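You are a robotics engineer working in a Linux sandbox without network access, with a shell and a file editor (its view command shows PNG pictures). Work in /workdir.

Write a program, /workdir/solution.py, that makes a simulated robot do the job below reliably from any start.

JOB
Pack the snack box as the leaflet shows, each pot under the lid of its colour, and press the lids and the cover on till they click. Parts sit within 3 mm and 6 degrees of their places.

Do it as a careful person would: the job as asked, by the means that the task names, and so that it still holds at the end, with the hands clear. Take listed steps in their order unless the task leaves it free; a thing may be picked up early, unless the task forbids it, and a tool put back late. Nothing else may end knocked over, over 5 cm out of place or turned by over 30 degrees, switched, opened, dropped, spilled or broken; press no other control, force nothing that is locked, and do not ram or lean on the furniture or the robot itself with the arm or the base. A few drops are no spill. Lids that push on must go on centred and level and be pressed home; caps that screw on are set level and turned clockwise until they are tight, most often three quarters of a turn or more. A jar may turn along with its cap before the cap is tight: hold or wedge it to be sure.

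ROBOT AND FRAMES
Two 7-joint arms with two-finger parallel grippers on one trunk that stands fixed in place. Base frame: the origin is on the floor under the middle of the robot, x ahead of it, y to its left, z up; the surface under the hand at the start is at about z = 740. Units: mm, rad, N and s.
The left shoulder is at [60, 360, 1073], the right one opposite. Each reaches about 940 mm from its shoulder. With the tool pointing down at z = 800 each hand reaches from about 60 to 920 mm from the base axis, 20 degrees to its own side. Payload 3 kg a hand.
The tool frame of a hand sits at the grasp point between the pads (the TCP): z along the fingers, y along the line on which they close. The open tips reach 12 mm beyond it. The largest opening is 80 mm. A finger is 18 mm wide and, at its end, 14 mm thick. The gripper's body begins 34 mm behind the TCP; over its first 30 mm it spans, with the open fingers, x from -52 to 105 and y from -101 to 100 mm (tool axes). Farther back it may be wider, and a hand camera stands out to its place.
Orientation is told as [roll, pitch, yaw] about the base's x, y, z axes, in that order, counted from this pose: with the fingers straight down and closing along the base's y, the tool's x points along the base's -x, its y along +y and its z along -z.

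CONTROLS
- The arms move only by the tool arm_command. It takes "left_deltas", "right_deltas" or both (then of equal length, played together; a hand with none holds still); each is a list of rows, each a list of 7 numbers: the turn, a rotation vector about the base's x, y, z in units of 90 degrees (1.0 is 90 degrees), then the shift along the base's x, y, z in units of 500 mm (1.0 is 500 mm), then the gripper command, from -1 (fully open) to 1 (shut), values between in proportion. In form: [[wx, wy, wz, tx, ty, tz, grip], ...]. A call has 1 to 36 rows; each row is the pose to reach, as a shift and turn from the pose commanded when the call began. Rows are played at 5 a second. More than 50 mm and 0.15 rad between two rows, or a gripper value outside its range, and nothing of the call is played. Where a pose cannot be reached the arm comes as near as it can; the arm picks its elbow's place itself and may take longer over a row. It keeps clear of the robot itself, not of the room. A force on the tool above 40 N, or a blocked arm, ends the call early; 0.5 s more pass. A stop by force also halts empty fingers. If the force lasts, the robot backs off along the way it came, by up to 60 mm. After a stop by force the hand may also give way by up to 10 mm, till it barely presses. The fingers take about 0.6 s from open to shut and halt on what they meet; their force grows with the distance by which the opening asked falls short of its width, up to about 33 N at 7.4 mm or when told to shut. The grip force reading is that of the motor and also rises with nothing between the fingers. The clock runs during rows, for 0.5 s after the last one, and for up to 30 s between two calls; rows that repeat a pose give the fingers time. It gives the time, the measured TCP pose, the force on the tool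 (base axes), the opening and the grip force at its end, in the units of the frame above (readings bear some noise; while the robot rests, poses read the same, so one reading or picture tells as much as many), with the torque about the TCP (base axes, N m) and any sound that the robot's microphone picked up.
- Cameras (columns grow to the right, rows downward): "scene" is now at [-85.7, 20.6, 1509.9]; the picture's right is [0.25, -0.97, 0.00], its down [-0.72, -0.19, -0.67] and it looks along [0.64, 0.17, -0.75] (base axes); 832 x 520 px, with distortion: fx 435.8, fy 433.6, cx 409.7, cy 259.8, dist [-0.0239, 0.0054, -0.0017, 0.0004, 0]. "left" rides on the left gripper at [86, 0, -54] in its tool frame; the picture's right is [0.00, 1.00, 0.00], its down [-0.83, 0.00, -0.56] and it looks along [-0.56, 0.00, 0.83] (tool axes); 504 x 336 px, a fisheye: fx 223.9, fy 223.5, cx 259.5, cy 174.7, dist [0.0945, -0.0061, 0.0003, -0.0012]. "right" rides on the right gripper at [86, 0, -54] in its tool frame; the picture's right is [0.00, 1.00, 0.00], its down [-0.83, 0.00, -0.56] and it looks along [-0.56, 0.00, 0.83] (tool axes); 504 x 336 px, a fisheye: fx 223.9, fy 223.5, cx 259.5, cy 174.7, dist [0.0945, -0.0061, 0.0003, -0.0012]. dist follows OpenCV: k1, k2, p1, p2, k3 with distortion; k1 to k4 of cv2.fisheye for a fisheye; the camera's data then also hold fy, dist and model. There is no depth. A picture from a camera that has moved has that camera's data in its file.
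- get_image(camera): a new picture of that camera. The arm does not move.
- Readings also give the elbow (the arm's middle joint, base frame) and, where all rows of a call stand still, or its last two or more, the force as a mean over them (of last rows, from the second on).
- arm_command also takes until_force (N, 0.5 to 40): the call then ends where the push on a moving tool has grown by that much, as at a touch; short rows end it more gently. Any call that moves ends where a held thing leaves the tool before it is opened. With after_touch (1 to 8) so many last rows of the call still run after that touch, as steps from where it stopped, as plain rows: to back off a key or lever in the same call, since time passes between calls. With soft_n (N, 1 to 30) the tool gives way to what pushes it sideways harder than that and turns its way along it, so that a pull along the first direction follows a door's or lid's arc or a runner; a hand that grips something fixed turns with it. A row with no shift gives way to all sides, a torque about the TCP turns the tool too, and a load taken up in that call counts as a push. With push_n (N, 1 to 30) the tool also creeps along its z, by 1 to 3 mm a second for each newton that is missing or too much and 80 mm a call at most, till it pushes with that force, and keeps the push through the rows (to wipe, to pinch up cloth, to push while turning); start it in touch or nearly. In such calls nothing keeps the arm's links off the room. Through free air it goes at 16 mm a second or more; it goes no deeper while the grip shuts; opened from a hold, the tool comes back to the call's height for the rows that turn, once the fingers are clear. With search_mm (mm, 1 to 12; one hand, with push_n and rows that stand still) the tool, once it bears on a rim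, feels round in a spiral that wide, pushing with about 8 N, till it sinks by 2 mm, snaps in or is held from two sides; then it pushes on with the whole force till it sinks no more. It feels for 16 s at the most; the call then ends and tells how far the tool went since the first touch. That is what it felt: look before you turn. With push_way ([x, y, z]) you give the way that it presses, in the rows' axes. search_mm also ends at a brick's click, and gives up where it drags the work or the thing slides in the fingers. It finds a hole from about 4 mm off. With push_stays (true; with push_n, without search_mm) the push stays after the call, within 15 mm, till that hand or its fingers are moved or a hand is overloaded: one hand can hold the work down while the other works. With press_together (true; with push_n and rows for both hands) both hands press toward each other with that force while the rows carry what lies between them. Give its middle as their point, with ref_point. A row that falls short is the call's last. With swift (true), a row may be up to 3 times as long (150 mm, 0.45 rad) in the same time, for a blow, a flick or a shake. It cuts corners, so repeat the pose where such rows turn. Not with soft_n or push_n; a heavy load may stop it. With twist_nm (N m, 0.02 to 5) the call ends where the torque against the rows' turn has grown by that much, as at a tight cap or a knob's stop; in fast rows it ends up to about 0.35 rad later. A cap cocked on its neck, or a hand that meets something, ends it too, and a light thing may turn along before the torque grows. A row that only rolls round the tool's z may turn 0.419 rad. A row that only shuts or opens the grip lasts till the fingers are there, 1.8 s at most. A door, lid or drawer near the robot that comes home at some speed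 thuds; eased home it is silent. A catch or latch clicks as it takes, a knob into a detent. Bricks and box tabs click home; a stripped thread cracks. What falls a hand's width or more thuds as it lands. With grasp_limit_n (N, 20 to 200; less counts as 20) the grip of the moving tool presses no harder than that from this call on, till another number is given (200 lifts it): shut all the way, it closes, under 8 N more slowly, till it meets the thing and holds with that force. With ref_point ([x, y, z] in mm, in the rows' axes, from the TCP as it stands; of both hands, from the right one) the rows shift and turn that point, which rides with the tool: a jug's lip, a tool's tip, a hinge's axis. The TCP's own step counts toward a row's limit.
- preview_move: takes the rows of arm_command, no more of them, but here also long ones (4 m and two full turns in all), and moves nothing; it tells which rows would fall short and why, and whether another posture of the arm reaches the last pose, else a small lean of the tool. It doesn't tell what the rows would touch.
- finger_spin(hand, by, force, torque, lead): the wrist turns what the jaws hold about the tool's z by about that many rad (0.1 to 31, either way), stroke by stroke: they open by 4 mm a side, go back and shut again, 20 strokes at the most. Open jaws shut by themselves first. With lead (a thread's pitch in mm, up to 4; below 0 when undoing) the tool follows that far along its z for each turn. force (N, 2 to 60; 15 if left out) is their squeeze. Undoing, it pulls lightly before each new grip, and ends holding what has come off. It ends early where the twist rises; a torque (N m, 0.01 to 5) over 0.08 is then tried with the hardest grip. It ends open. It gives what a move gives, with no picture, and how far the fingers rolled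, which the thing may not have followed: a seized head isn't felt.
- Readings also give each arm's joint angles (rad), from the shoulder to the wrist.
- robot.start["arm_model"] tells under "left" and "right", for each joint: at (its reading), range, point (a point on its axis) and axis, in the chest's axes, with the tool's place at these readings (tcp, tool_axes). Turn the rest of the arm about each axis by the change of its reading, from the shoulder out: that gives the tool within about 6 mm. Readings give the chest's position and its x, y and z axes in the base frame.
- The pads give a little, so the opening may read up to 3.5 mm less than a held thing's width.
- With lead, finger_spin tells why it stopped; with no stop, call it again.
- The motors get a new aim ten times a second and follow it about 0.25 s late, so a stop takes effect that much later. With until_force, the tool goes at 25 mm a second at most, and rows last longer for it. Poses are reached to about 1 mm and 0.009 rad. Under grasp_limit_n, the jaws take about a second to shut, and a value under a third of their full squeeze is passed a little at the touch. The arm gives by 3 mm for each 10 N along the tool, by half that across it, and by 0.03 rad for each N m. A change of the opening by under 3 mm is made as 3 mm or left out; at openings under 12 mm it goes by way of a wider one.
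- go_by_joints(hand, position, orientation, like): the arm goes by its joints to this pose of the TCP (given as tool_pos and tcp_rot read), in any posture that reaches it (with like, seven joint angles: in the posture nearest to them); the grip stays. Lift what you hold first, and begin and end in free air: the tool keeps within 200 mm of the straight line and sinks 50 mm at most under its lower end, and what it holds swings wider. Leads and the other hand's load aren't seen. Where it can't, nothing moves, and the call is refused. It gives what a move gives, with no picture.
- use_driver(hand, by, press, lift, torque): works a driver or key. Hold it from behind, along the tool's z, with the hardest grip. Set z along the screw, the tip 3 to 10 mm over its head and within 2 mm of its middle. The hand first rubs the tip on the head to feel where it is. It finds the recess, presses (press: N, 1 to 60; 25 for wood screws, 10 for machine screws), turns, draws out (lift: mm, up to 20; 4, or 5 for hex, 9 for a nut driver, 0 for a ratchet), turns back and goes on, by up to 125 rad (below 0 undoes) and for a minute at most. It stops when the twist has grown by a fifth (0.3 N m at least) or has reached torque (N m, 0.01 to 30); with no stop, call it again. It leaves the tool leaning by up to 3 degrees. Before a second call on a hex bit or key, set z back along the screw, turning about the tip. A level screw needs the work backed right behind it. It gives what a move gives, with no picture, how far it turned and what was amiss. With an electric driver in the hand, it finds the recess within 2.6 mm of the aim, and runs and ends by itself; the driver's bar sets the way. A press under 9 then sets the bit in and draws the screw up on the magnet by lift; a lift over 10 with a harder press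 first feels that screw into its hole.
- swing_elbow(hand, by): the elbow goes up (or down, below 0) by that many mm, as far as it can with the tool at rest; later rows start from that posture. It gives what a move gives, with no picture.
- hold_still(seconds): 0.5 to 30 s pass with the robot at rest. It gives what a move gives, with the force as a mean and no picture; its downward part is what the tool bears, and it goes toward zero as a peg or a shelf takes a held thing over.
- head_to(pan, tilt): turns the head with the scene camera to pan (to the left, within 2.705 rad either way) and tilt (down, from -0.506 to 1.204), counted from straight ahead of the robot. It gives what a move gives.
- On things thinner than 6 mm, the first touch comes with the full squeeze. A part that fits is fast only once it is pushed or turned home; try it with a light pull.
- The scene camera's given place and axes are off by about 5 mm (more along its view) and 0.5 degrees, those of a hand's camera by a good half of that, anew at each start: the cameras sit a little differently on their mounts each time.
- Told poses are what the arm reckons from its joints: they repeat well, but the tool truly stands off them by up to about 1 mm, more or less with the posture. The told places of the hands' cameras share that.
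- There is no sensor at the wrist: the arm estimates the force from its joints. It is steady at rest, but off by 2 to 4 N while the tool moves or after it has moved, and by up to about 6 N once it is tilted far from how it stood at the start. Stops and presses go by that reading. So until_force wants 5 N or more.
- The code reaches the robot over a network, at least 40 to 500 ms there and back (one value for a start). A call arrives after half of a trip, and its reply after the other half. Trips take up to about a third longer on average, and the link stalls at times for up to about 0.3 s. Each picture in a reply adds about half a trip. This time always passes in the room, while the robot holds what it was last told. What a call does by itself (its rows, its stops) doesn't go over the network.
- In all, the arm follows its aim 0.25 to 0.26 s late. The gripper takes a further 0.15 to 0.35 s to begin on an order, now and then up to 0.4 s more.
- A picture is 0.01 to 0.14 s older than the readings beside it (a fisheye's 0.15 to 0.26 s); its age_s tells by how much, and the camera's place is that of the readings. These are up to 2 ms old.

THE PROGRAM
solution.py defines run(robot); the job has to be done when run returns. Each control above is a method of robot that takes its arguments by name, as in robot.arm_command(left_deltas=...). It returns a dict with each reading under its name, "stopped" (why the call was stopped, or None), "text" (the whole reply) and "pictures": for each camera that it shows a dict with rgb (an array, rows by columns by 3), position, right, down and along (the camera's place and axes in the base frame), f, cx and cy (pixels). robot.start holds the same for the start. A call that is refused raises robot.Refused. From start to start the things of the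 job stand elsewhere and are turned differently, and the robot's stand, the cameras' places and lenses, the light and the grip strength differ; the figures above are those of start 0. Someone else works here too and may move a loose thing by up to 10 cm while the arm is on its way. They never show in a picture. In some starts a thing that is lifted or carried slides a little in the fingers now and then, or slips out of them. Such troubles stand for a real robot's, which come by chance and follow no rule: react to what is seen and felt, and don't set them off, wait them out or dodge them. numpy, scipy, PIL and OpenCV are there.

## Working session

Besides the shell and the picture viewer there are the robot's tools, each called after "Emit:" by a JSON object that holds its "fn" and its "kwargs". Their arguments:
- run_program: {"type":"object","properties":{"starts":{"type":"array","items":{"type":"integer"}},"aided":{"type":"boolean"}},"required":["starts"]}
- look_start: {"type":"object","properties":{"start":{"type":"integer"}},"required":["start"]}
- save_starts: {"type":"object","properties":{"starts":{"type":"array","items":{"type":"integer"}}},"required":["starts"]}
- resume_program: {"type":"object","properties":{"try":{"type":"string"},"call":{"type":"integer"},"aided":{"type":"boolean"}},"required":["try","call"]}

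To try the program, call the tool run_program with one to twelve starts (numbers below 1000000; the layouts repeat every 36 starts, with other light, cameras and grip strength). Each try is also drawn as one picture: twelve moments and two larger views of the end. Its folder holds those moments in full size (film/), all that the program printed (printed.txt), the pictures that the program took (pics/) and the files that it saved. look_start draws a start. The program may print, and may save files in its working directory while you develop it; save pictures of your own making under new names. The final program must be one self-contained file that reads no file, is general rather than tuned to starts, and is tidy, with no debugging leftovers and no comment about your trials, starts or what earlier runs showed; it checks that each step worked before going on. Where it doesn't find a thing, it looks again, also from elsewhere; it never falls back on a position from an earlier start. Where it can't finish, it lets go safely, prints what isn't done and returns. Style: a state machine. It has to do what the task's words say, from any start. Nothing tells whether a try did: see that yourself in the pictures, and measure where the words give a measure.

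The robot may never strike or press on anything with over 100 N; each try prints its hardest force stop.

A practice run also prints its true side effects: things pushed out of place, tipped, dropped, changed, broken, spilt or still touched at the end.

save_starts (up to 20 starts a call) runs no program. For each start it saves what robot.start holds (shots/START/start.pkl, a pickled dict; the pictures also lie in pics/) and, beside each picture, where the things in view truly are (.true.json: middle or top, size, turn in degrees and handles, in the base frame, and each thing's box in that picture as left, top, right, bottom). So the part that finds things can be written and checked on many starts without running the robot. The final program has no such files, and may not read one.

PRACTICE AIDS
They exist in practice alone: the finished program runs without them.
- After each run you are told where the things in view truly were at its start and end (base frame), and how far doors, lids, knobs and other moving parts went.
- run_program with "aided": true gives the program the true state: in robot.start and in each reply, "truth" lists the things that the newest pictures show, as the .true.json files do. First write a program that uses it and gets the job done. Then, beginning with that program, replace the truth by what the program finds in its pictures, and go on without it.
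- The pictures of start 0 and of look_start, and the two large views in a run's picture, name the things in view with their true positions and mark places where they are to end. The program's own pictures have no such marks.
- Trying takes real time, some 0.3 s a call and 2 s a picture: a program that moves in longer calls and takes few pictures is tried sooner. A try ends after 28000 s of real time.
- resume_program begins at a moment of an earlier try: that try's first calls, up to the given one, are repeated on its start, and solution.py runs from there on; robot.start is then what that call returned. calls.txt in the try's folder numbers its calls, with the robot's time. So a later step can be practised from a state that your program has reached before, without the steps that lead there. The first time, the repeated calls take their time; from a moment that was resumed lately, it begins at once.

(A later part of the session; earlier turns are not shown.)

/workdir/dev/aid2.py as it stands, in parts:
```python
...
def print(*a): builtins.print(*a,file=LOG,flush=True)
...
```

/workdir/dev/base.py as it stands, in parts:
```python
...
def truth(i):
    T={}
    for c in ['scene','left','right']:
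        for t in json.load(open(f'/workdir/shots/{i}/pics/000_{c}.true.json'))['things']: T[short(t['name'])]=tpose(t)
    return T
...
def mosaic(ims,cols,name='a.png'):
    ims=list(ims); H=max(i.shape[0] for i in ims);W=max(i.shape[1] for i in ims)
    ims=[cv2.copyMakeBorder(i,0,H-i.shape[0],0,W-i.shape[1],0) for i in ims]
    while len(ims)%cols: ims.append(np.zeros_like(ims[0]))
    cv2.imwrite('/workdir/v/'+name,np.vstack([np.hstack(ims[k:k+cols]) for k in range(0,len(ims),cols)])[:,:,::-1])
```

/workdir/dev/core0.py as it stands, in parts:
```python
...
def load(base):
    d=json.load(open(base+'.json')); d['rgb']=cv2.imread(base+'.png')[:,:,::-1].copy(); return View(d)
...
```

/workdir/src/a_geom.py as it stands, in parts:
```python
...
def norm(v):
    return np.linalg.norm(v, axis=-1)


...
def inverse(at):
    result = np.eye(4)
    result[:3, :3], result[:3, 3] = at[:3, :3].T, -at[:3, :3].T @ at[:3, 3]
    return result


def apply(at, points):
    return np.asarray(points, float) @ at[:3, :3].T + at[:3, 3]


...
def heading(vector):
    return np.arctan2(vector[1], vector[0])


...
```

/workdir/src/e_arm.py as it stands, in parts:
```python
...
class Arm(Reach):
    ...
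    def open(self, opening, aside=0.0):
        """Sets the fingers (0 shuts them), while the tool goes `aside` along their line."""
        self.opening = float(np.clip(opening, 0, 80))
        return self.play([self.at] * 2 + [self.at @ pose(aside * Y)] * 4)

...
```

```bash
cd /workdir; cat dev/base.py dev/plan36.py; cut -c1-260 /tmp/bash_jobs.1000/04202423ef1e/stdout | tail -n 45; ps aux | grep python | head
```

```text
import sys,pickle,glob,json,time,os
for _f in sorted(glob.glob('/workdir/src/*.py')): exec(compile(open(_f).read(),_f,'exec'))
NAMES={'teal snack box':'box','green toddler spoon':'spoon','orange toddler fork':'fork','snack box cover':'cover','small drainer':'drainer'}
def short(n): return NAMES.get(n,n.replace('snack ','').replace('pot lid','lid'))
def tpose(t):
    a=np.radians(t['yaw'])+(PI/2 if short(t['name']) in('spoon','fork','ice pack') else 0)
    return pose(t['centre'][:2]+[t['foot_top_z'][0]],a*Z)
def truth(i):
    T={}
    for c in ['scene','left','right']:
        for t in json.load(open(f'/workdir/shots/{i}/pics/000_{c}.true.json'))['things']: T[short(t['name'])]=tpose(t)
    return T
def draw(v,items,others=(),s=2,cam=None,crop=None):
    im=cv2.resize(np.clip(v.rgb*1.1,0,255).astype(np.uint8),None,fx=s,fy=s,interpolation=cv2.INTER_CUBIC); cam=v.at if cam is None else cam; U=[]
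    for sh,at in items:
        P,N,sc=v.outline(sh,at,[o for o in others if o[1] is not at],cam)
        if not len(P): continue
        off,ok=v.edges(P,N,sc,sh.colour,2,cam); uv=(v.project(P,cam)[0]+0.5)*s-0.5; U.append(uv)
        for u,o,k in zip(uv,off,ok): cv2.circle(im,(int(round(u[0])),int(round(u[1]))),1 if s>1.2 else 0,(0,0,255) if k and abs(o)<1.1 else (255,0,255),-1)
    if crop:
        U=np.vstack(U) if U else np.array([[250*s,170*s]]); c=((U.min(0)+U.max(0))/2).astype(int); im=cv2.copyMakeBorder(im,crop,crop,crop,crop,0)[c[1]+crop//2:c[1]+crop//2+crop,c[0]+crop//2:c[0]+crop//2+crop]
    return im
def mosaic(ims,cols,name='a.png'):
    ims=list(ims); H=max(i.shape[0] for i in ims);W=max(i.shape[1] for i in ims)
    ims=[cv2.copyMakeBorder(i,0,H-i.shape[0],0,W-i.shape[1],0) for i in ims]
    while len(ims)%cols: ims.append(np.zeros_like(ims[0]))
    cv2.imwrite('/workdir/v/'+name,np.vstack([np.hstack(ims[k:k+cols]) for k in range(0,len(ims),cols)])[:,:,::-1])
exec(open('base.py').read())
LF=pickle.load(open('leaflets.pkl','rb')); A=[Reach('left'),Reach('right')]; W=World(A); print(len(hand_skin(40)),{p.name:len(g) for p,g in W.grasps.items()})
def desc(pk,at):
    t=at@pk.grasp.tool; sk=np.degrees(norm(turn_of(inverse(pk.grasp.held)@pk.grasp.tool)))
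    return f"{pk.aim} {pk.arm.side[0]} c{pk.cost:.0f} lean{np.degrees(lean(-t[:3,2])):.0f} sk{sk:.0f} x{pk.grasp.held[0,3]:.0f} slack{pk.arm.slack(t):.0f} room{W.room(t,pk.opening):.0f}"
for i in map(int,sys.argv[1:]) if sys.argv[1:] else range(36):
    T=truth(i); t0=time.time(); msg=[]
    T.setdefault('drainer',pose((T['white divider'][:3,3]+T['yellow divider'][:3,3])/2-4*Z,turn_of(T['white divider'])))
    for t in W.things: t.at=T.get(t.name)
    W.leaflet.at=LF[i]
    for p in W.parts:
        pk=W.pick(p)
        if pk is None: msg.append(p.name+': NONE')
        elif pk.aim!='pack' or pk.cost>11: msg.append(p.name+': '+desc(pk,p.at))
        p.at=W.seat(p)
    print(i,'%.0fs'%(time.time()-t0),' | '.join(msg),flush=True)
1018 {'white divider': 1176, 'yellow divider': 1176, 'ice pack': 460, 'spoon': 1104, 'fork': 1104, 'red pot': 56, 'green pot': 56, 'yellow pot': 56, 'purple pot': 56, 'red lid': 28, 'green lid': 28, 'yellow lid': 28, 'purple lid': 28, 'cover': 14}
0 17s spoon: stage l c29 lean30 sk46 x-48 slack11 room6 | red pot: stage r c14 lean0 sk0 x-0 slack137 room11 | green pot: stage r c16 lean15 sk0 x-0 slack24 room11 | yellow pot: stage l c15 lean15 sk0 x0 slack27 room11 | green lid: stage r c14 lean0 sk0 x0 sla
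1 24s spoon: stage l c17 lean30 sk0 x-15 slack37 room11 | purple pot: pack r c12 lean0 sk0 x-0 slack91 room11 | green lid: pack r c12 lean0 sk0 x0 slack59 room11 | purple lid: pack r c13 lean0 sk0 x-0 slack123 room11
2 25s spoon: stage l c14 lean0 sk0 x-16 slack42 room11 | green lid: pack r c12 lean0 sk0 x0 slack37 room11
3 34s yellow divider: NONE | spoon: pack l c16 lean0 sk0 x-16 slack39 room11 | fork: stage l c26 lean43 sk26 x10 slack16 room7 | green lid: pack r c12 lean0 sk0 x0 slack62 room11 | purple lid: pack r c11 lean0 sk0 x0 slack247 room11
4 28s spoon: pack l c16 lean0 sk0 x-16 slack139 room11 | fork: stage l c17 lean30 sk0 x-14 slack31 room11 | purple pot: pack r c11 lean0 sk0 x-0 slack39 room11 | green lid: pack r c13 lean0 sk0 x-0 slack39 room11 | purple lid: pack r c11 lean0 sk0 x0 slack309 
5 42s spoon: NONE | red lid: stage r c14 lean0 sk0 x0 slack116 room11 | green lid: pack l c12 lean0 sk0 x0 slack77 room11 | purple lid: pack r c11 lean0 sk0 x0 slack285 room11
6 21s spoon: stage l c14 lean0 sk0 x-16 slack189 room5 | green lid: pack r c13 lean0 sk0 x-0 slack20 room11
7 21s spoon: stage l c14 lean0 sk0 x-16 slack115 room11 | purple pot: pack r c11 lean0 sk0 x-0 slack28 room11 | red lid: stage r c15 lean15 sk0 x0 slack32 room11 | green lid: stage r c15 lean15 sk0 x-1 slack29 room11 | purple lid: pack r c11 lean0 sk0 x-0 slac
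8 16s spoon: stage l c18 lean30 sk0 x-26 slack21 room11 | purple pot: pack r c11 lean0 sk0 x0 slack98 room11 | green lid: stage r c15 lean15 sk0 x-0 slack30 room11 | purple lid: NONE
9 27s spoon: stage l c29 lean43 sk46 x-22 slack15 room6 | purple pot: pack r c13 lean0 sk0 x0 slack291 room11 | green lid: pack r c12 lean0 sk0 x-0 slack146 room11 | purple lid: pack l c12 lean0 sk0 x-0 slack105 room11
10 34s spoon: stage l c21 lean30 sk26 x-18 slack64 room6 | red lid: stage r c13 lean0 sk0 x-0 slack318 room11 | green lid: pack r c13 lean0 sk0 x0 slack178 room11 | purple lid: pack r c12 lean0 sk0 x0 slack81 room11
11 26s spoon: stage l c14 lean0 sk0 x-16 slack208 room5 | fork: stage l c17 lean15 sk0 x-47 slack108 room8 | green lid: pack r c12 lean0 sk0 x-0 slack99 room8 | purple lid: pack r c12 lean0 sk0 x-0 slack227 room11
12 33s spoon: stage l c14 lean0 sk0 x-16 slack217 room5 | green lid: pack r c12 lean0 sk0 x0 slack123 room11 | yellow lid: stage r c18 lean30 sk0 x-1 slack26 room4 | purple lid: pack r c12 lean0 sk0 x-0 slack273 room11
13 27s yellow divider: pack l c15 lean7 sk7 x-48 slack23 room3 | spoon: stage l c24 lean43 sk26 x-19 slack12 room9 | purple pot: pack r c14 lean0 sk0 x-0 slack12 room11 | purple lid: pack r c12 lean0 sk0 x0 slack282 room11
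14 26s spoon: stage l c16 lean0 sk0 x-16 slack16 room11 | green lid: pack r c12 lean0 sk0 x-0 slack130 room11 | purple lid: pack r c12 lean0 sk0 x-0 slack153 room11
15 31s spoon: stage l c15 lean0 sk0 x-16 slack23 room11 | fork: stage l c14 lean0 sk0 x-16 slack183 room5 | green lid: pack r c11 lean0 sk0 x-0 slack286 room11 | purple lid: pack r c12 lean0 sk0 x-0 slack114 room11
16 23s spoon: pack l c15 lean0 sk0 x-16 slack158 room5 | purple pot: pack r c12 lean0 sk0 x0 slack93 room11 | green lid: pack r c11 lean0 sk0 x0 slack273 room11 | purple lid: pack r c12 lean0 sk0 x0 slack242 room11
17 26s ice pack: stage l c18 lean30 sk0 x-22 slack21 room11 | spoon: stage l c14 lean0 sk0 x-16 slack178 room5 | fork: stage l c19 lean30 sk0 x10 slack23 room10 | red lid: stage r c17 lean30 sk0 x-1 slack22 room11 | green lid: pack r c12 lean0 sk0 x0 slack189 
18 21s spoon: pack l c15 lean0 sk0 x-16 slack104 room11 | red lid: stage r c14 lean0 sk0 x-0 slack118 room11 | green lid: stage l c15 lean15 sk0 x-0 slack38 room11 | yellow lid: stage r c14 lean0 sk0 x-0 slack41 room11 | purple lid: pack l c12 lean0 sk0 x0 sla
19 20s spoon: stage l c14 lean0 sk0 x-16 slack198 room5 | purple pot: pack r c12 lean0 sk0 x0 slack121 room11 | green lid: pack r c12 lean0 sk0 x-0 slack82 room11 | purple lid: pack r c12 lean0 sk0 x-0 slack226 room11
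20 30s spoon: stage l c14 lean0 sk0 x-16 slack117 room5 | red lid: stage r c15 lean15 sk0 x1 slack28 room11 | green lid: pack l c12 lean0 sk0 x-0 slack32 room11 | purple lid: pack r c13 lean0 sk0 x-0 slack89 room11
21 22s yellow divider: NONE | spoon: stage l c15 lean0 sk0 x-16 slack113 room5 | red pot: stage r c16 lean15 sk0 x0 slack23 room11 | yellow pot: stage r c22 lean43 sk0 x1 slack9 room9 | green lid: pack r c12 lean0 sk0 x-0 slack41 room9 | purple lid: pack r c11
22 27s spoon: pack l c16 lean0 sk0 x-16 slack41 room11 | purple pot: stage r c15 lean15 sk0 x-0 slack36 room11 | green lid: pack l c12 lean0 sk0 x-0 slack157 room11 | purple lid: pack r c11 lean0 sk0 x-0 slack261 room11
23 27s spoon: pack l c16 lean0 sk0 x-16 slack166 room5 | fork: stage l c17 lean30 sk0 x-18 slack23 room11 | purple pot: pack r c11 lean0 sk0 x0 slack52 room11 | green lid: pack r c12 lean0 sk0 x0 slack36 room11 | purple lid: pack r c11 lean0 sk0 x-0 slack299 r
agent     2890  0.0  0.0   4320  2672 ?        S    15:08   0:00 grep python
```

View /workdir/start0/pics/000_scene.png

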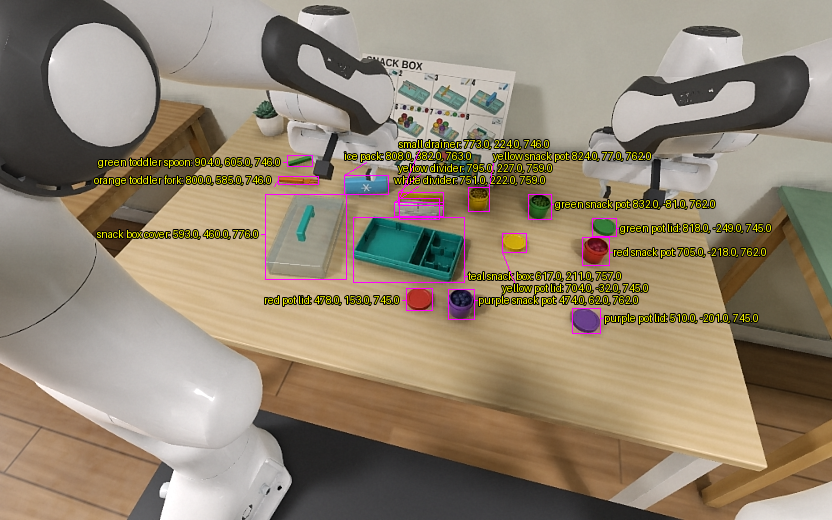

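```bash
cd /workdir; kill -- -$(cat /tmp/bash_jobs.1000/04202423ef1e/pid); cat dev/aid2.py; wc -l dev/lib0.py; cat dev/slips.py | head -30
```

```text
import numpy as np, time, pickle
from scipy.spatial.transform import Rotation as Rot
import builtins
LOG=open('log.txt','w')
def print(*a): builtins.print(*a,file=LOG,flush=True)
def ori(yaw=0): return Rot.from_euler('z',yaw).as_matrix()
def wrap(a): return (a+np.pi)%(2*np.pi)-np.pi
SH={'left':np.array([60,360.]),'right':np.array([60,-360.])}
LIM={'left':(-3.45,1.88),'right':(-1.88,3.45)}
class Bot:
    def __init__(s,robot):
        s.r=robot; s.last=robot.start; s.w={'left':80,'right':80}; s.yaw={'left':0,'right':0}; s.T={}; s.upd(robot.start); s.log=[]
    def upd(s,L):
        for t in L.get('truth') or []: s.T[t['name']]=t
    def pose(s,h): return np.array(s.last[h+'_tool_pos'],float), Rot.from_euler('xyz',s.last[h+'_tcp_rot']).as_matrix()
    def move(s,h,p=None,yaw=None,w=None,step=40,hold=0,say=None,**kw):
        p0,Ra=s.pose(h)
        if w is not None: s.w[h]=w
        y0=s.yaw[h]; yaw=y0 if yaw is None else yaw
        still=p is None
        d=np.zeros(3) if still else np.array(p,float)-p0
        n=int(max(1,np.ceil(np.linalg.norm(d)/step),np.ceil(abs(yaw-y0)/0.135)))
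        if n>33:
            s.move(h,p0+d/2,(y0+yaw)/2); return s.move(h,p,yaw,w,step,hold,say,**kw)
        rows=[list((0 if still else 1)*Rot.from_matrix(ori(y0+(yaw-y0)*k/n)@Ra.T).as_rotvec()/(np.pi/2))+list(d*(k/n)/500)+[1-s.w[h]/40] for k in range(1,n+1)]
        if abs(yaw-y0)>3: 
            s.move(h,p0+d/2,(y0+yaw)/2); return s.move(h,p,yaw,w,step,hold,say,**kw)
        rows+=[rows[-1]]*hold
        L=s.last=s.r.arm_command(**{h+'_deltas':[[float(x) for x in r] for r in rows]},**kw); s.yaw[h]=yaw; s.upd(L)
        extra={k:v for k,v in L.items() if not k.startswith(('left_','right_','chest','head','left j','right j')) and k not in('t','text','truth','pictures','stopped')}
        if say or L['stopped'] or extra: print('  ',say,h,'t',L['t'],None if still else np.round(p,1),'->',L[h+'_tool_pos'],'F',L[h+'_contact_force'],'w',L[h+'_grip_width'],L[h+'_gripper_force'],'stop',L['stopped'],extra)
        return L
    def pic(s,h):
        L=s.r.get_image(camera=h); s.upd(L); s.log.append((h,{k:v for k,v in s.last.items() if k!='truth'},L['pictures'][h],L['truth'])); return L
    def rel(s,h,n,tag):
        t=s.T[n]; p,R=s.pose(h); print('   ',tag,n,'rel',(R.T@(np.array(t['centre'])-p)).round(1),'yaw',round(np.degrees(wrap(np.radians(t['yaw'])-s.yaw[h]))),'tilt',t['tilt'])
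def legal(h,p,yaw):
    az=np.arctan2(*(p[:2]-SH[h])[::-1])
    if np.linalg.norm(p[:2]-SH[h])>795: return None
    for k in(0,-1,1):
        if LIM[h][0]<yaw+2*np.pi*k-az<LIM[h][1]: return yaw+2*np.pi*k
def run(robot):
    T0=time.time(); b=Bot(robot)
    park={'left':[400,520,1000],'right':[400,-520,1000]}
    b.move('right',park['right']); b.move('left',park['left']); b.pic('scene')
    def fr(n):
        t=b.T[n]; return np.array(t['centre'][:2]+[t['foot_top_z'][0]]),np.radians(t['yaw'])
    def inbox(x,y,z):
        c,a=fr('teal snack box'); return c+ori(a)@[x,y,z],a
    jobs=[('white divider',(0,0,27),0,(-49,0,4),0,20,12,'sym'),('yellow divider',(16,0,27),0,(-49,0,4),np.pi/2,20,12,'sym'),
      ('ice pack',(0,0,44),np.pi/2,(31,0,4),0,45,30,'sym'),('green toddler spoon',(0,-16,14.5),np.pi/2,(64,0,28.5),0,40,18.5,'dir'),('orange toddler fork',(0,-16,14.5),np.pi/2,(96,0,28.5),0,40,18.5,'dir')]
    cells={'red':(-82,31,135),'green':(-16,31,52),'yellow':(-82,-31,45),'purple':(-16,-31,128)}
    jobs+=[(c+' snack pot',(0,0,47),0,(x,y,4),np.radians(a-90),76,59,'round') for c,(x,y,a) in cells.items()]
    jobs+=[(c+' pot lid',(0,0,14),0,(x,y,41),np.radians(a-90),76,61,'round') for c,(x,y,a) in cells.items()]
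    jobs+=[('snack box cover',(0,0,72),0,(0,0,20),0,50,40,'sym')]
    cur=None
    for n,g,gy,dst,dy,wo,wr,kind in jobs:
        if n in('white divider','red snack pot','red pot lid','snack box cover'): b.pic('scene')
        c,a=fr(n); q,qa=inbox(*dst); qa+=dy
        if 'lid' in n: q[:2]=fr(n.replace('pot lid','snack pot'))[0][:2]
        best=None
        for h in SH:
            for f1 in (0,np.pi):
                for f2 in ((0,np.pi) if kind!='dir' else (0,)):
                    if kind=='round': a=-f1
                    p1=c+ori(a)@g; p2=q+ori(qa+f2)@g
                    y1=legal(h,p1,wrap(a+gy+f1)); y2=legal(h,p2,wrap(qa+f2+gy+f1))
                    if y1 is None or y2 is None: continue
                    cost=abs(y1)+abs(y2)+(np.linalg.norm(p1[:2]-SH[h])+np.linalg.norm(p2[:2]-SH[h]))/100
                    if best is None or cost<best[0]: best=(cost,h,p1,y1,p2,y2)
        if best is None or ('lid' in n and np.linalg.norm(q[:2]-inbox(*dst)[0][:2])>10): print('skip',n); continue
        _,h,p1,y1,p2,y2=best
        print(n,h)
        if cur and cur!=h: b.move(cur,park[cur],0)
        cur=h
        b.move(h,[*p1[:2],p1[2]+70],y1,wo); b.pic(h)
        if np.linalg.norm(fr(n)[0]-c)>2:
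            print('MOVED',n,c,fr(n)); p1=fr(n)[0]+ori(a)@g;  b.move(h,[*p1[:2],p1[2]+70],y1,wo)
        b.move(h,p1+[0,0,8],y1,step=20); b.move(h,p1,y1,step=4,hold=1)
        b.move(h,w=0,hold=5,say='grip'); b.rel(h,n,'gripped')
        b.move(h,p1+[0,0,20],step=5); b.rel(h,n,'up20')
        b.move(h,[*p1[:2],p1[2]+80],step=20,say='lift'); b.rel(h,n,'up80')
        b.move(h,[*p2[:2],p1[2]+80],y2,say='carry'); b.rel(h,n,'carried')
        up=34 if dst[2]<5 else 16
        b.move(h,p2+[0,0,up],y2,step=15,hold=2); b.pic(h); b.rel(h,n,'above')
        if b.last[h+'_grip_width']<1: print('LOST'); b.move(h,p2+[0,0,100],w=80); continue
        if 'cover' in n: p2=p2-[0,0,8]
        b.move(h,p2+[0,0,-2],y2,step=4,until_force=8,say='insert'); b.rel(h,n,'in')
        if 'cover' in n:
            for f in (10,20,30): b.move(h,hold=7,push_n=f,say='push%d'%f); b.rel(h,n,'pushed')
        b.move(h,w=wr,hold=4,say='open')
        p,_=b.pose(h); b.move(h,p+[0,0,30],step=8,say='away')
        if 'lid' in n:
            print('   ',b.T[n])
            b.move(h,w=0,hold=4); b.move(h,[*p2[:2],798],step=4,until_force=6,say='touch')
            for f in (10,20,30): b.move(h,hold=7,push_n=f,say='push%d'%f); print('   ',b.T[n]['foot_top_z'])
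        p,_=b.pose(h); b.move(h,[*p[:2],900],step=20,say='up')
        c,a=fr(n); bc,ba=fr('teal snack box'); print('  RESULT',n,(ori(ba).T@(c-bc)).round(1),'yaw',round(np.degrees(wrap(a-ba))),'tilt',b.T[n]['tilt'],'box',bc,np.degrees(ba))
    builtins.print('real',time.time()-T0)
    pickle.dump(b.log,open('log.pkl','wb'))
37 dev/lib0.py
import sys,re,glob
for f in sys.argv[1:]:
    base=None
    for l in open(f):
        m=re.match(r'\s+(gripped|up20|up80|carried|above|in) (.*) rel \[(.*)\] yaw (\S+) tilt (\S+)',l)
        if not m: continue
        r=[float(x) for x in m.group(3).split()]
        if m.group(1)=='gripped': base=r; last=r; first=True
        if max(abs(a-b) for a,b in zip(r,last))>1.8 or int(m.group(5))>1: print(f.split('/')[1],m.group(2),m.group(1),'base',base,'now',r,'yaw',m.group(4),'tilt',m.group(5))
        last=r
```

```bash
cd /workdir; cat dev/lib0.py | head -90; ls runs | tr '\n' ' '; head -c 1500 runs/009_start*/printed.txt | head -40
```

```text
import numpy as np, time, pickle
from scipy.spatial.transform import Rotation as Rot
R0=np.diag([-1.,1.,-1.])
def ori(yaw=0,pitch=0,roll=0):
    return Rot.from_euler('xyz',[roll,pitch,yaw]).as_matrix()
class Bot:
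    def __init__(s,robot):
        s.r=robot; s.last=robot.start; s.grip={'left':-1,'right':-1}; s.n=0
    def pose(s,h):
        a=s.last[h+'_tcp_rot']
        return np.array(s.last[h+'_tool_pos'],float), Rot.from_euler('xyz',a).as_matrix()
    def move(s,h,p,R=None,grip=None,step=45,hold=0,**kw):
        p0,Ra=s.pose(h)
        if R is None: R=Ra
        if grip is not None: s.grip[h]=grip
        w=Rot.from_matrix(R@Ra.T).as_rotvec(); d=np.array(p,float)-p0
        n=int(max(1,np.ceil(np.linalg.norm(d)/step),np.ceil(np.linalg.norm(w)/0.14)))
        rows=[list(w*(k/n)/(np.pi/2))+list(d*(k/n)/500)+[s.grip[h]] for k in range(1,n+1)]
        rows+= [rows[-1]]*hold
        t0=time.time()
        s.last=s.r.arm_command(**{h+'_deltas':[[float(x) for x in r] for r in rows]},**kw)
        L=s.last
        print(h,'to',np.round(p,1),'->',L[h+'_tool_pos'],L[h+'_tcp_rot'],'F',L[h+'_contact_force'],'w',L[h+'_grip_width'],L[h+'_gripper_force'],'t',L['t'],'stop',L['stopped'],list(L.get('pictures',{})),'%.1fs'%(time.time()-t0))
        return L
    def pic(s,h):
        t0=time.time()
        L=s.r.get_image(camera=h)
        print('pic',h,'%.1fs'%(time.time()-t0),list(L.keys()))
        return L
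    def look(s,h,target,dist,yaw,tilt):
        """camera looks at target from dist, its axis tilted from the vertical by tilt toward yaw"""
        R=ori(yaw,-(tilt-0.597))
        Rt=R@R0
        along=Rt@np.array([-0.5627,0,0.8266])
        cam=np.array(target)-dist*along
        p=cam-Rt@np.array([86,0,-54.])
        return s.move(h,p,R)
003_start1 004_start6 005_start6 006_start6 007_start11 008_start10 008_start15 008_start16 008_start2 008_start6 008_start8 009_start1 009_start12 009_start14 009_start18 009_start19 009_start20 009_start22 009_start26 009_start29 009_start4 009_start7 009_start9 010_start29 ==> runs/009_start1/printed.txt <==
real 294.48228645324707

==> runs/009_start12/printed.txt <==
real 268.65654468536377

==> runs/009_start14/printed.txt <==
real 317.34377694129944

==> runs/009_start18/printed.txt <==
real 237.88865876197815

==> runs/009_start19/printed.txt <==
real 346.7006242275238

==> runs/009_start20/printed.txt <==
real 322.26021432876587

==> runs/009_start22/printed.txt <==
real 328.5827202796936

==> runs/009_start26/printed.txt <==
real 249.05926036834717

==> runs/009_start29/printed.txt <==
real 356.75414991378784

==> runs/009_start4/printed.txt <==
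Traceback (most recent call last):
  File "solution.py", line 85, in run
    b.move(h,p2+[0,0,up],y2,step=15,hold=2); b.pic(h); b.rel(h,n,'above')
    ~~~~~~^^^^^^^^^^^^^^^^^^^^^^^^^^^^^^^^^
  File "solution.py", line 29, in move
    L=s.last=s.r.arm_command(**{h+'_deltas':[[float(x) for x in r] for r in rows]},**kw); s.yaw[h]=yaw; s.upd(L)
             ~~~~~~~~~~~~~~~^^^^^^^^^^^^^^^^^^^^^^^^^^^^^^^^^^^^^^^^^^^^^^^^^^^^^^^^^^^^
```

```bash
cd /workdir/dev; cat > lay.py <<'E'
exec(open('base.py').read())
LF=pickle.load(open('leaflets.pkl','rb'))
for i in range(36):
    T=truth(i); out=[]
    for n,a in T.items():
        if n in('drainer',) or 'plant' in n: continue
        d=[norm(a[:2,3]-[60,s]) for s in(360,-360)]
        if min(d)>790: out.append(f"{n}({a[0,3]:.0f},{a[1,3]:.0f},{np.degrees(heading(a[:3,0])):.0f}°) d{min(d):.0f} leaf{apply(inverse(LF[i]),a[:3,3])[:2].round()}")
    b=T['box']; print(i,f"box({b[0,3]:.0f},{b[1,3]:.0f},{np.degrees(heading(b[:3,0])):.0f}°)",'; '.join(out))
print({n for i in range(36) for n in truth(i)})
E
python3 lay.py
```

```text
0 box(617,211,-94°) spoon(904,605,-46°) d879 leaf[-24. 360.]; green pot(832,-81,99°) d821 leaf[ -81. -327.]; yellow pot(824,77,81°) d815 leaf[ -92. -170.]
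1 box(479,86,137°) spoon(856,352,-129°) d796 leaf[ -8. 348.]
2 box(489,33,-154°) 
3 box(589,126,25°) white divider(798,63,-107°) d796 leaf[-122.   67.]; yellow divider(840,50,-107°) d839 leaf[-80.  54.]; fork(929,386,-127°) d869 leaf[ 10. 390.]
4 box(594,146,-91°) fork(865,475,-134°) d813 leaf[ -6. 347.]
5 box(600,140,-93°) spoon(937,443,82°) d881 leaf[ 73. 367.]
6 box(488,22,-98°) 
7 box(503,134,-159°) red lid(829,-129,164°) d803 leaf[ -47. -277.]; green lid(783,-23,114°) d798 leaf[ -90. -170.]
8 box(500,28,-4°) spoon(924,348,-29°) d864 leaf[ 19. 385.]; green lid(802,-42,-16°) d807 leaf[-90.  -9.]; purple lid(930,-339,65°) d870 leaf[  47. -302.]
9 box(495,262,116°) spoon(881,438,74°) d825 leaf[ 14. 296.]
10 box(595,150,-90°) 
11 box(493,-20,143°) 
12 box(512,128,108°) yellow lid(885,-175,60°) d845 leaf[  17. -269.]
13 box(649,12,-87°) yellow divider(822,60,-77°) d819 leaf[-60. 141.]; spoon(901,325,76°) d842 leaf[ 39. 399.]
14 box(468,-35,-170°) yellow pot(784,-43,-153°) d790 leaf[-144.  -38.]
15 box(477,80,6°) 
16 box(446,47,-42°) 
17 box(459,129,-153°) ice pack(923,385,-28°) d863 leaf[141. 297.]; fork(888,507,154°) d841 leaf[123. 423.]; red lid(904,-261,52°) d850 leaf[  30. -340.]
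18 box(607,204,-94°) green lid(787,39,-116°) d795 leaf[ -84. -133.]
19 box(534,47,124°) yellow divider(786,30,-78°) d797 leaf[-84.  41.]; fork(862,434,27°) d805 leaf[ -9. 446.]
20 box(511,184,170°) red lid(855,-221,-100°) d807 leaf[  28. -379.]
21 box(652,0,-89°) yellow divider(824,50,-106°) d824 leaf[-89.  -9.]; red pot(824,-60,-72°) d821 leaf[ -87. -119.]; yellow pot(934,-222,-96°) d885 leaf[  26. -279.]
22 box(448,168,81°) purple pot(839,-186,110°) d798 leaf[ -44. -280.]
23 box(579,119,91°) fork(908,425,-29°) d850 leaf[ 66. 397.]
24 box(504,7,-126°) spoon(912,284,-4°) d855 leaf[ 35. 286.]; red lid(880,-329,159°) d821 leaf[  -1. -327.]
25 box(595,0,-90°) ice pack(900,385,178°) d840 leaf[ 40. 383.]
26 box(591,67,-94°) yellow divider(774,15,-67°) d793 leaf[-89. -40.]; spoon(885,361,-46°) d825 leaf[ 17. 308.]; red pot(859,-281,-113°) d803 leaf[   0. -334.]
27 box(491,103,-10°) green lid(911,-166,10°) d873 leaf[  50. -286.]
28 box(523,225,-3°) ice pack(952,368,-28°) d892 leaf[ 96. 267.]
29 box(603,48,-90°) yellow divider(773,5,-92°) d796 leaf[-76. -76.]
30 box(550,192,175°) green lid(801,72,-171°) d795 leaf[ -70. -108.]
31 box(501,220,-172°) 
32 box(491,223,153°) 
33 box(542,82,9°) spoon(885,472,-55°) d833 leaf[ 50. 397.]; purple pot(850,-248,29°) d798 leaf[ -22. -320.]
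34 box(526,169,77°) yellow divider(774,21,-95°) d790 leaf[-64. -35.]; fork(912,393,-95°) d853 leaf[ 93. 330.]
35 box(506,14,48°) 
{'green pot', 'yellow pot', 'red pot', 'spoon', 'ice pack', 'fork', 'yellow lid', 'green lid', 'box', 'yellow divider', 'red lid', 'purple lid', 'drainer', 'white divider', 'purple pot', 'cover'}
```

```bash
cd /workdir/dev; cat > /tmp/q.py <<'E'
exec(open('base.py').read())
L=pickle.load(open('../runs/008_start6/log.pkl','rb'))
ims=[]
for k,(h,rd,p,T) in enumerate(L[:8]):
    print(k,h,[ (t['name'],t.get('size'),t.get('fixed')) for t in T if 'drain' in t['name']])
    if h!='scene' and len(ims)<4 and k in (2,4): ims.append(cv2.resize(p['rgb'][60:260,130:390],None,fx=3,fy=3,interpolation=cv2.INTER_CUBIC))
print([t for t in L[0][3] if 'drain' in t['name']])
mosaic(ims,2)
E
python3 /tmp/q.py
```

```text
0 scene []
1 scene []
2 left [('small drainer', [100.0, 70.0, 13.0], None)]
3 left [('small drainer', [100.0, 70.0, 13.0], None)]
4 left [('small drainer', [100.0, 70.0, 13.0], None)]
5 left [('small drainer', [100.0, 70.0, 13.0], None)]
6 left [('small drainer', [100.0, 70.0, 13.0], None)]
7 scene [('small drainer', [100.0, 70.0, 13.0], None)]
[]
```

View /workdir/v/a.png

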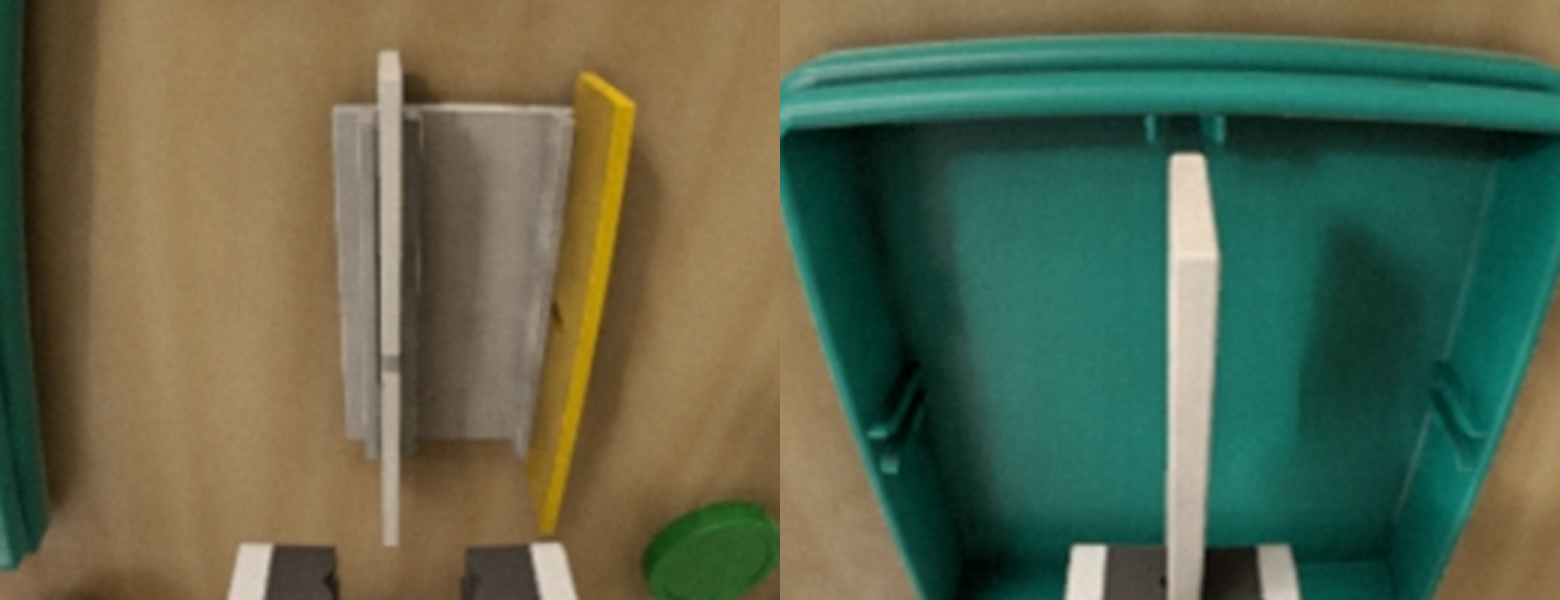

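```bash
cd /workdir/dev; cat > /tmp/q.py <<'E'
exec(open('base.py').read())
P=np.array([a[:3,3] for i in range(36) for n,a in truth(i).items()]); print(P.min(0),P.max(0),np.unique(P[:,2]))
import glob
for f in glob.glob('../runs/00[89]*/log.pkl'):
    L=pickle.load(open(f,'rb')); S=set()
    for h,rd,p,T in L:
        for t in T:
            if t['tilt']>30 and (t['name'],t['tilt']) not in S: S.add((t['name'],t['tilt'])); print(f,t['name'],t['tilt'],t['centre'],t['foot_top_z'])
st=pickle.load(open('../shots/0/start.pkl','rb')); print([j['range'] for j in st['arm_model']['left']['joints']] if 'joints' in st['arm_model']['left'] else st['arm_model']['left'].keys())
print([k for k in st.keys()])
E
python3 /tmp/q.py; grep -h MOVED ../runs/*/log.txt | cut -c1-120; grep -h "left the tool" ../runs/*/log.txt | cut -c1-200
```

```text
[ 350. -474.  740.] [952. 609. 744.] [740. 744.]
../runs/009_start18/log.pkl yellow divider 60 [610.0, 239.0, 776.0] [765.0, 786.0]
../runs/009_start18/log.pkl yellow divider 61 [610.0, 240.0, 776.0] [765.0, 786.0]
../runs/009_start18/log.pkl yellow divider 87 [610.0, 239.0, 776.0] [773.0, 779.0]
../runs/009_start18/log.pkl yellow divider 132 [614.0, 252.0, 786.0] [757.0, 815.0]
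../runs/009_start18/log.pkl green snack pot 47 [644.0, 216.0, 779.0] [736.0, 821.0]
../runs/009_start18/log.pkl yellow divider 136 [612.0, 251.0, 786.0] [766.0, 807.0]
../runs/009_start18/log.pkl green snack pot 48 [645.0, 216.0, 779.0] [736.0, 822.0]
../runs/009_start18/log.pkl yellow divider 90 [602.0, 254.0, 776.0] [744.0, 809.0]
../runs/009_start18/log.pkl purple snack pot 31 [571.0, 218.0, 778.0] [739.0, 816.0]
../runs/009_start18/log.pkl yellow divider 91 [601.0, 255.0, 776.0] [744.0, 808.0]
../runs/009_start18/log.pkl purple snack pot 32 [572.0, 218.0, 775.0] [737.0, 814.0]
../runs/009_start18/log.pkl purple pot lid 180 [480.0, 239.0, 745.0] [740.0, 750.0]
../runs/009_start18/log.pkl purple snack pot 33 [575.0, 218.0, 776.0] [737.0, 815.0]
../runs/008_start2/log.pkl green snack pot 180 [595.0, -183.0, 762.0] [740.0, 784.0]
../runs/009_start12/log.pkl green snack pot 86 [752.0, -143.0, 766.0] [730.0, 803.0]
dict_keys(['at', 'range', 'point', 'axis', 'slides', 'tcp', 'tool_axes'])
['stopped', 'text', 't', 'left_tool_pos', 'left_tcp_rot', 'left_contact_force', 'left_ft_torque', 'left_grip_width', 'left_gripper_force', 'left_joint angles', 'left_elbow', 'right_tool_pos', 'right_tcp_rot', 'right_contact_force', 'right_ft_torque', 'right_grip_width', 'right_gripper_force', 'right_joint angles', 'right_elbow', 'chest position', 'chest axes', 'head pan, tilt', 'pictures', 'arm_model']
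   carry right t 200.0 [520.   13.2 867. ] -> [588.9, -208.8, 867.1] F [-1.9, -1.4, 0.7] w 0.0 7.0 stop stopped in row 5 (right hand): the held thing left the tool; the commanded pose is now the measu
   lift right t 168.5 [ 753. -201.  867.] -> [752.3, -200.6, 856.5] F [0.1, -0.3, 0.3] w 0.0 7.5 stop stopped in row 4 (right hand): the held thing left the tool; the commanded pose is now the measure
   carry left t 96.4 [576.9  80.3 834.5] -> [664.3, 471.8, 835.1] F [-0.7, -0.4, 1.5] w 0.0 29.2 stop stopped in row 3 (left hand): the held thing left the tool; the commanded pose is now the measured
```

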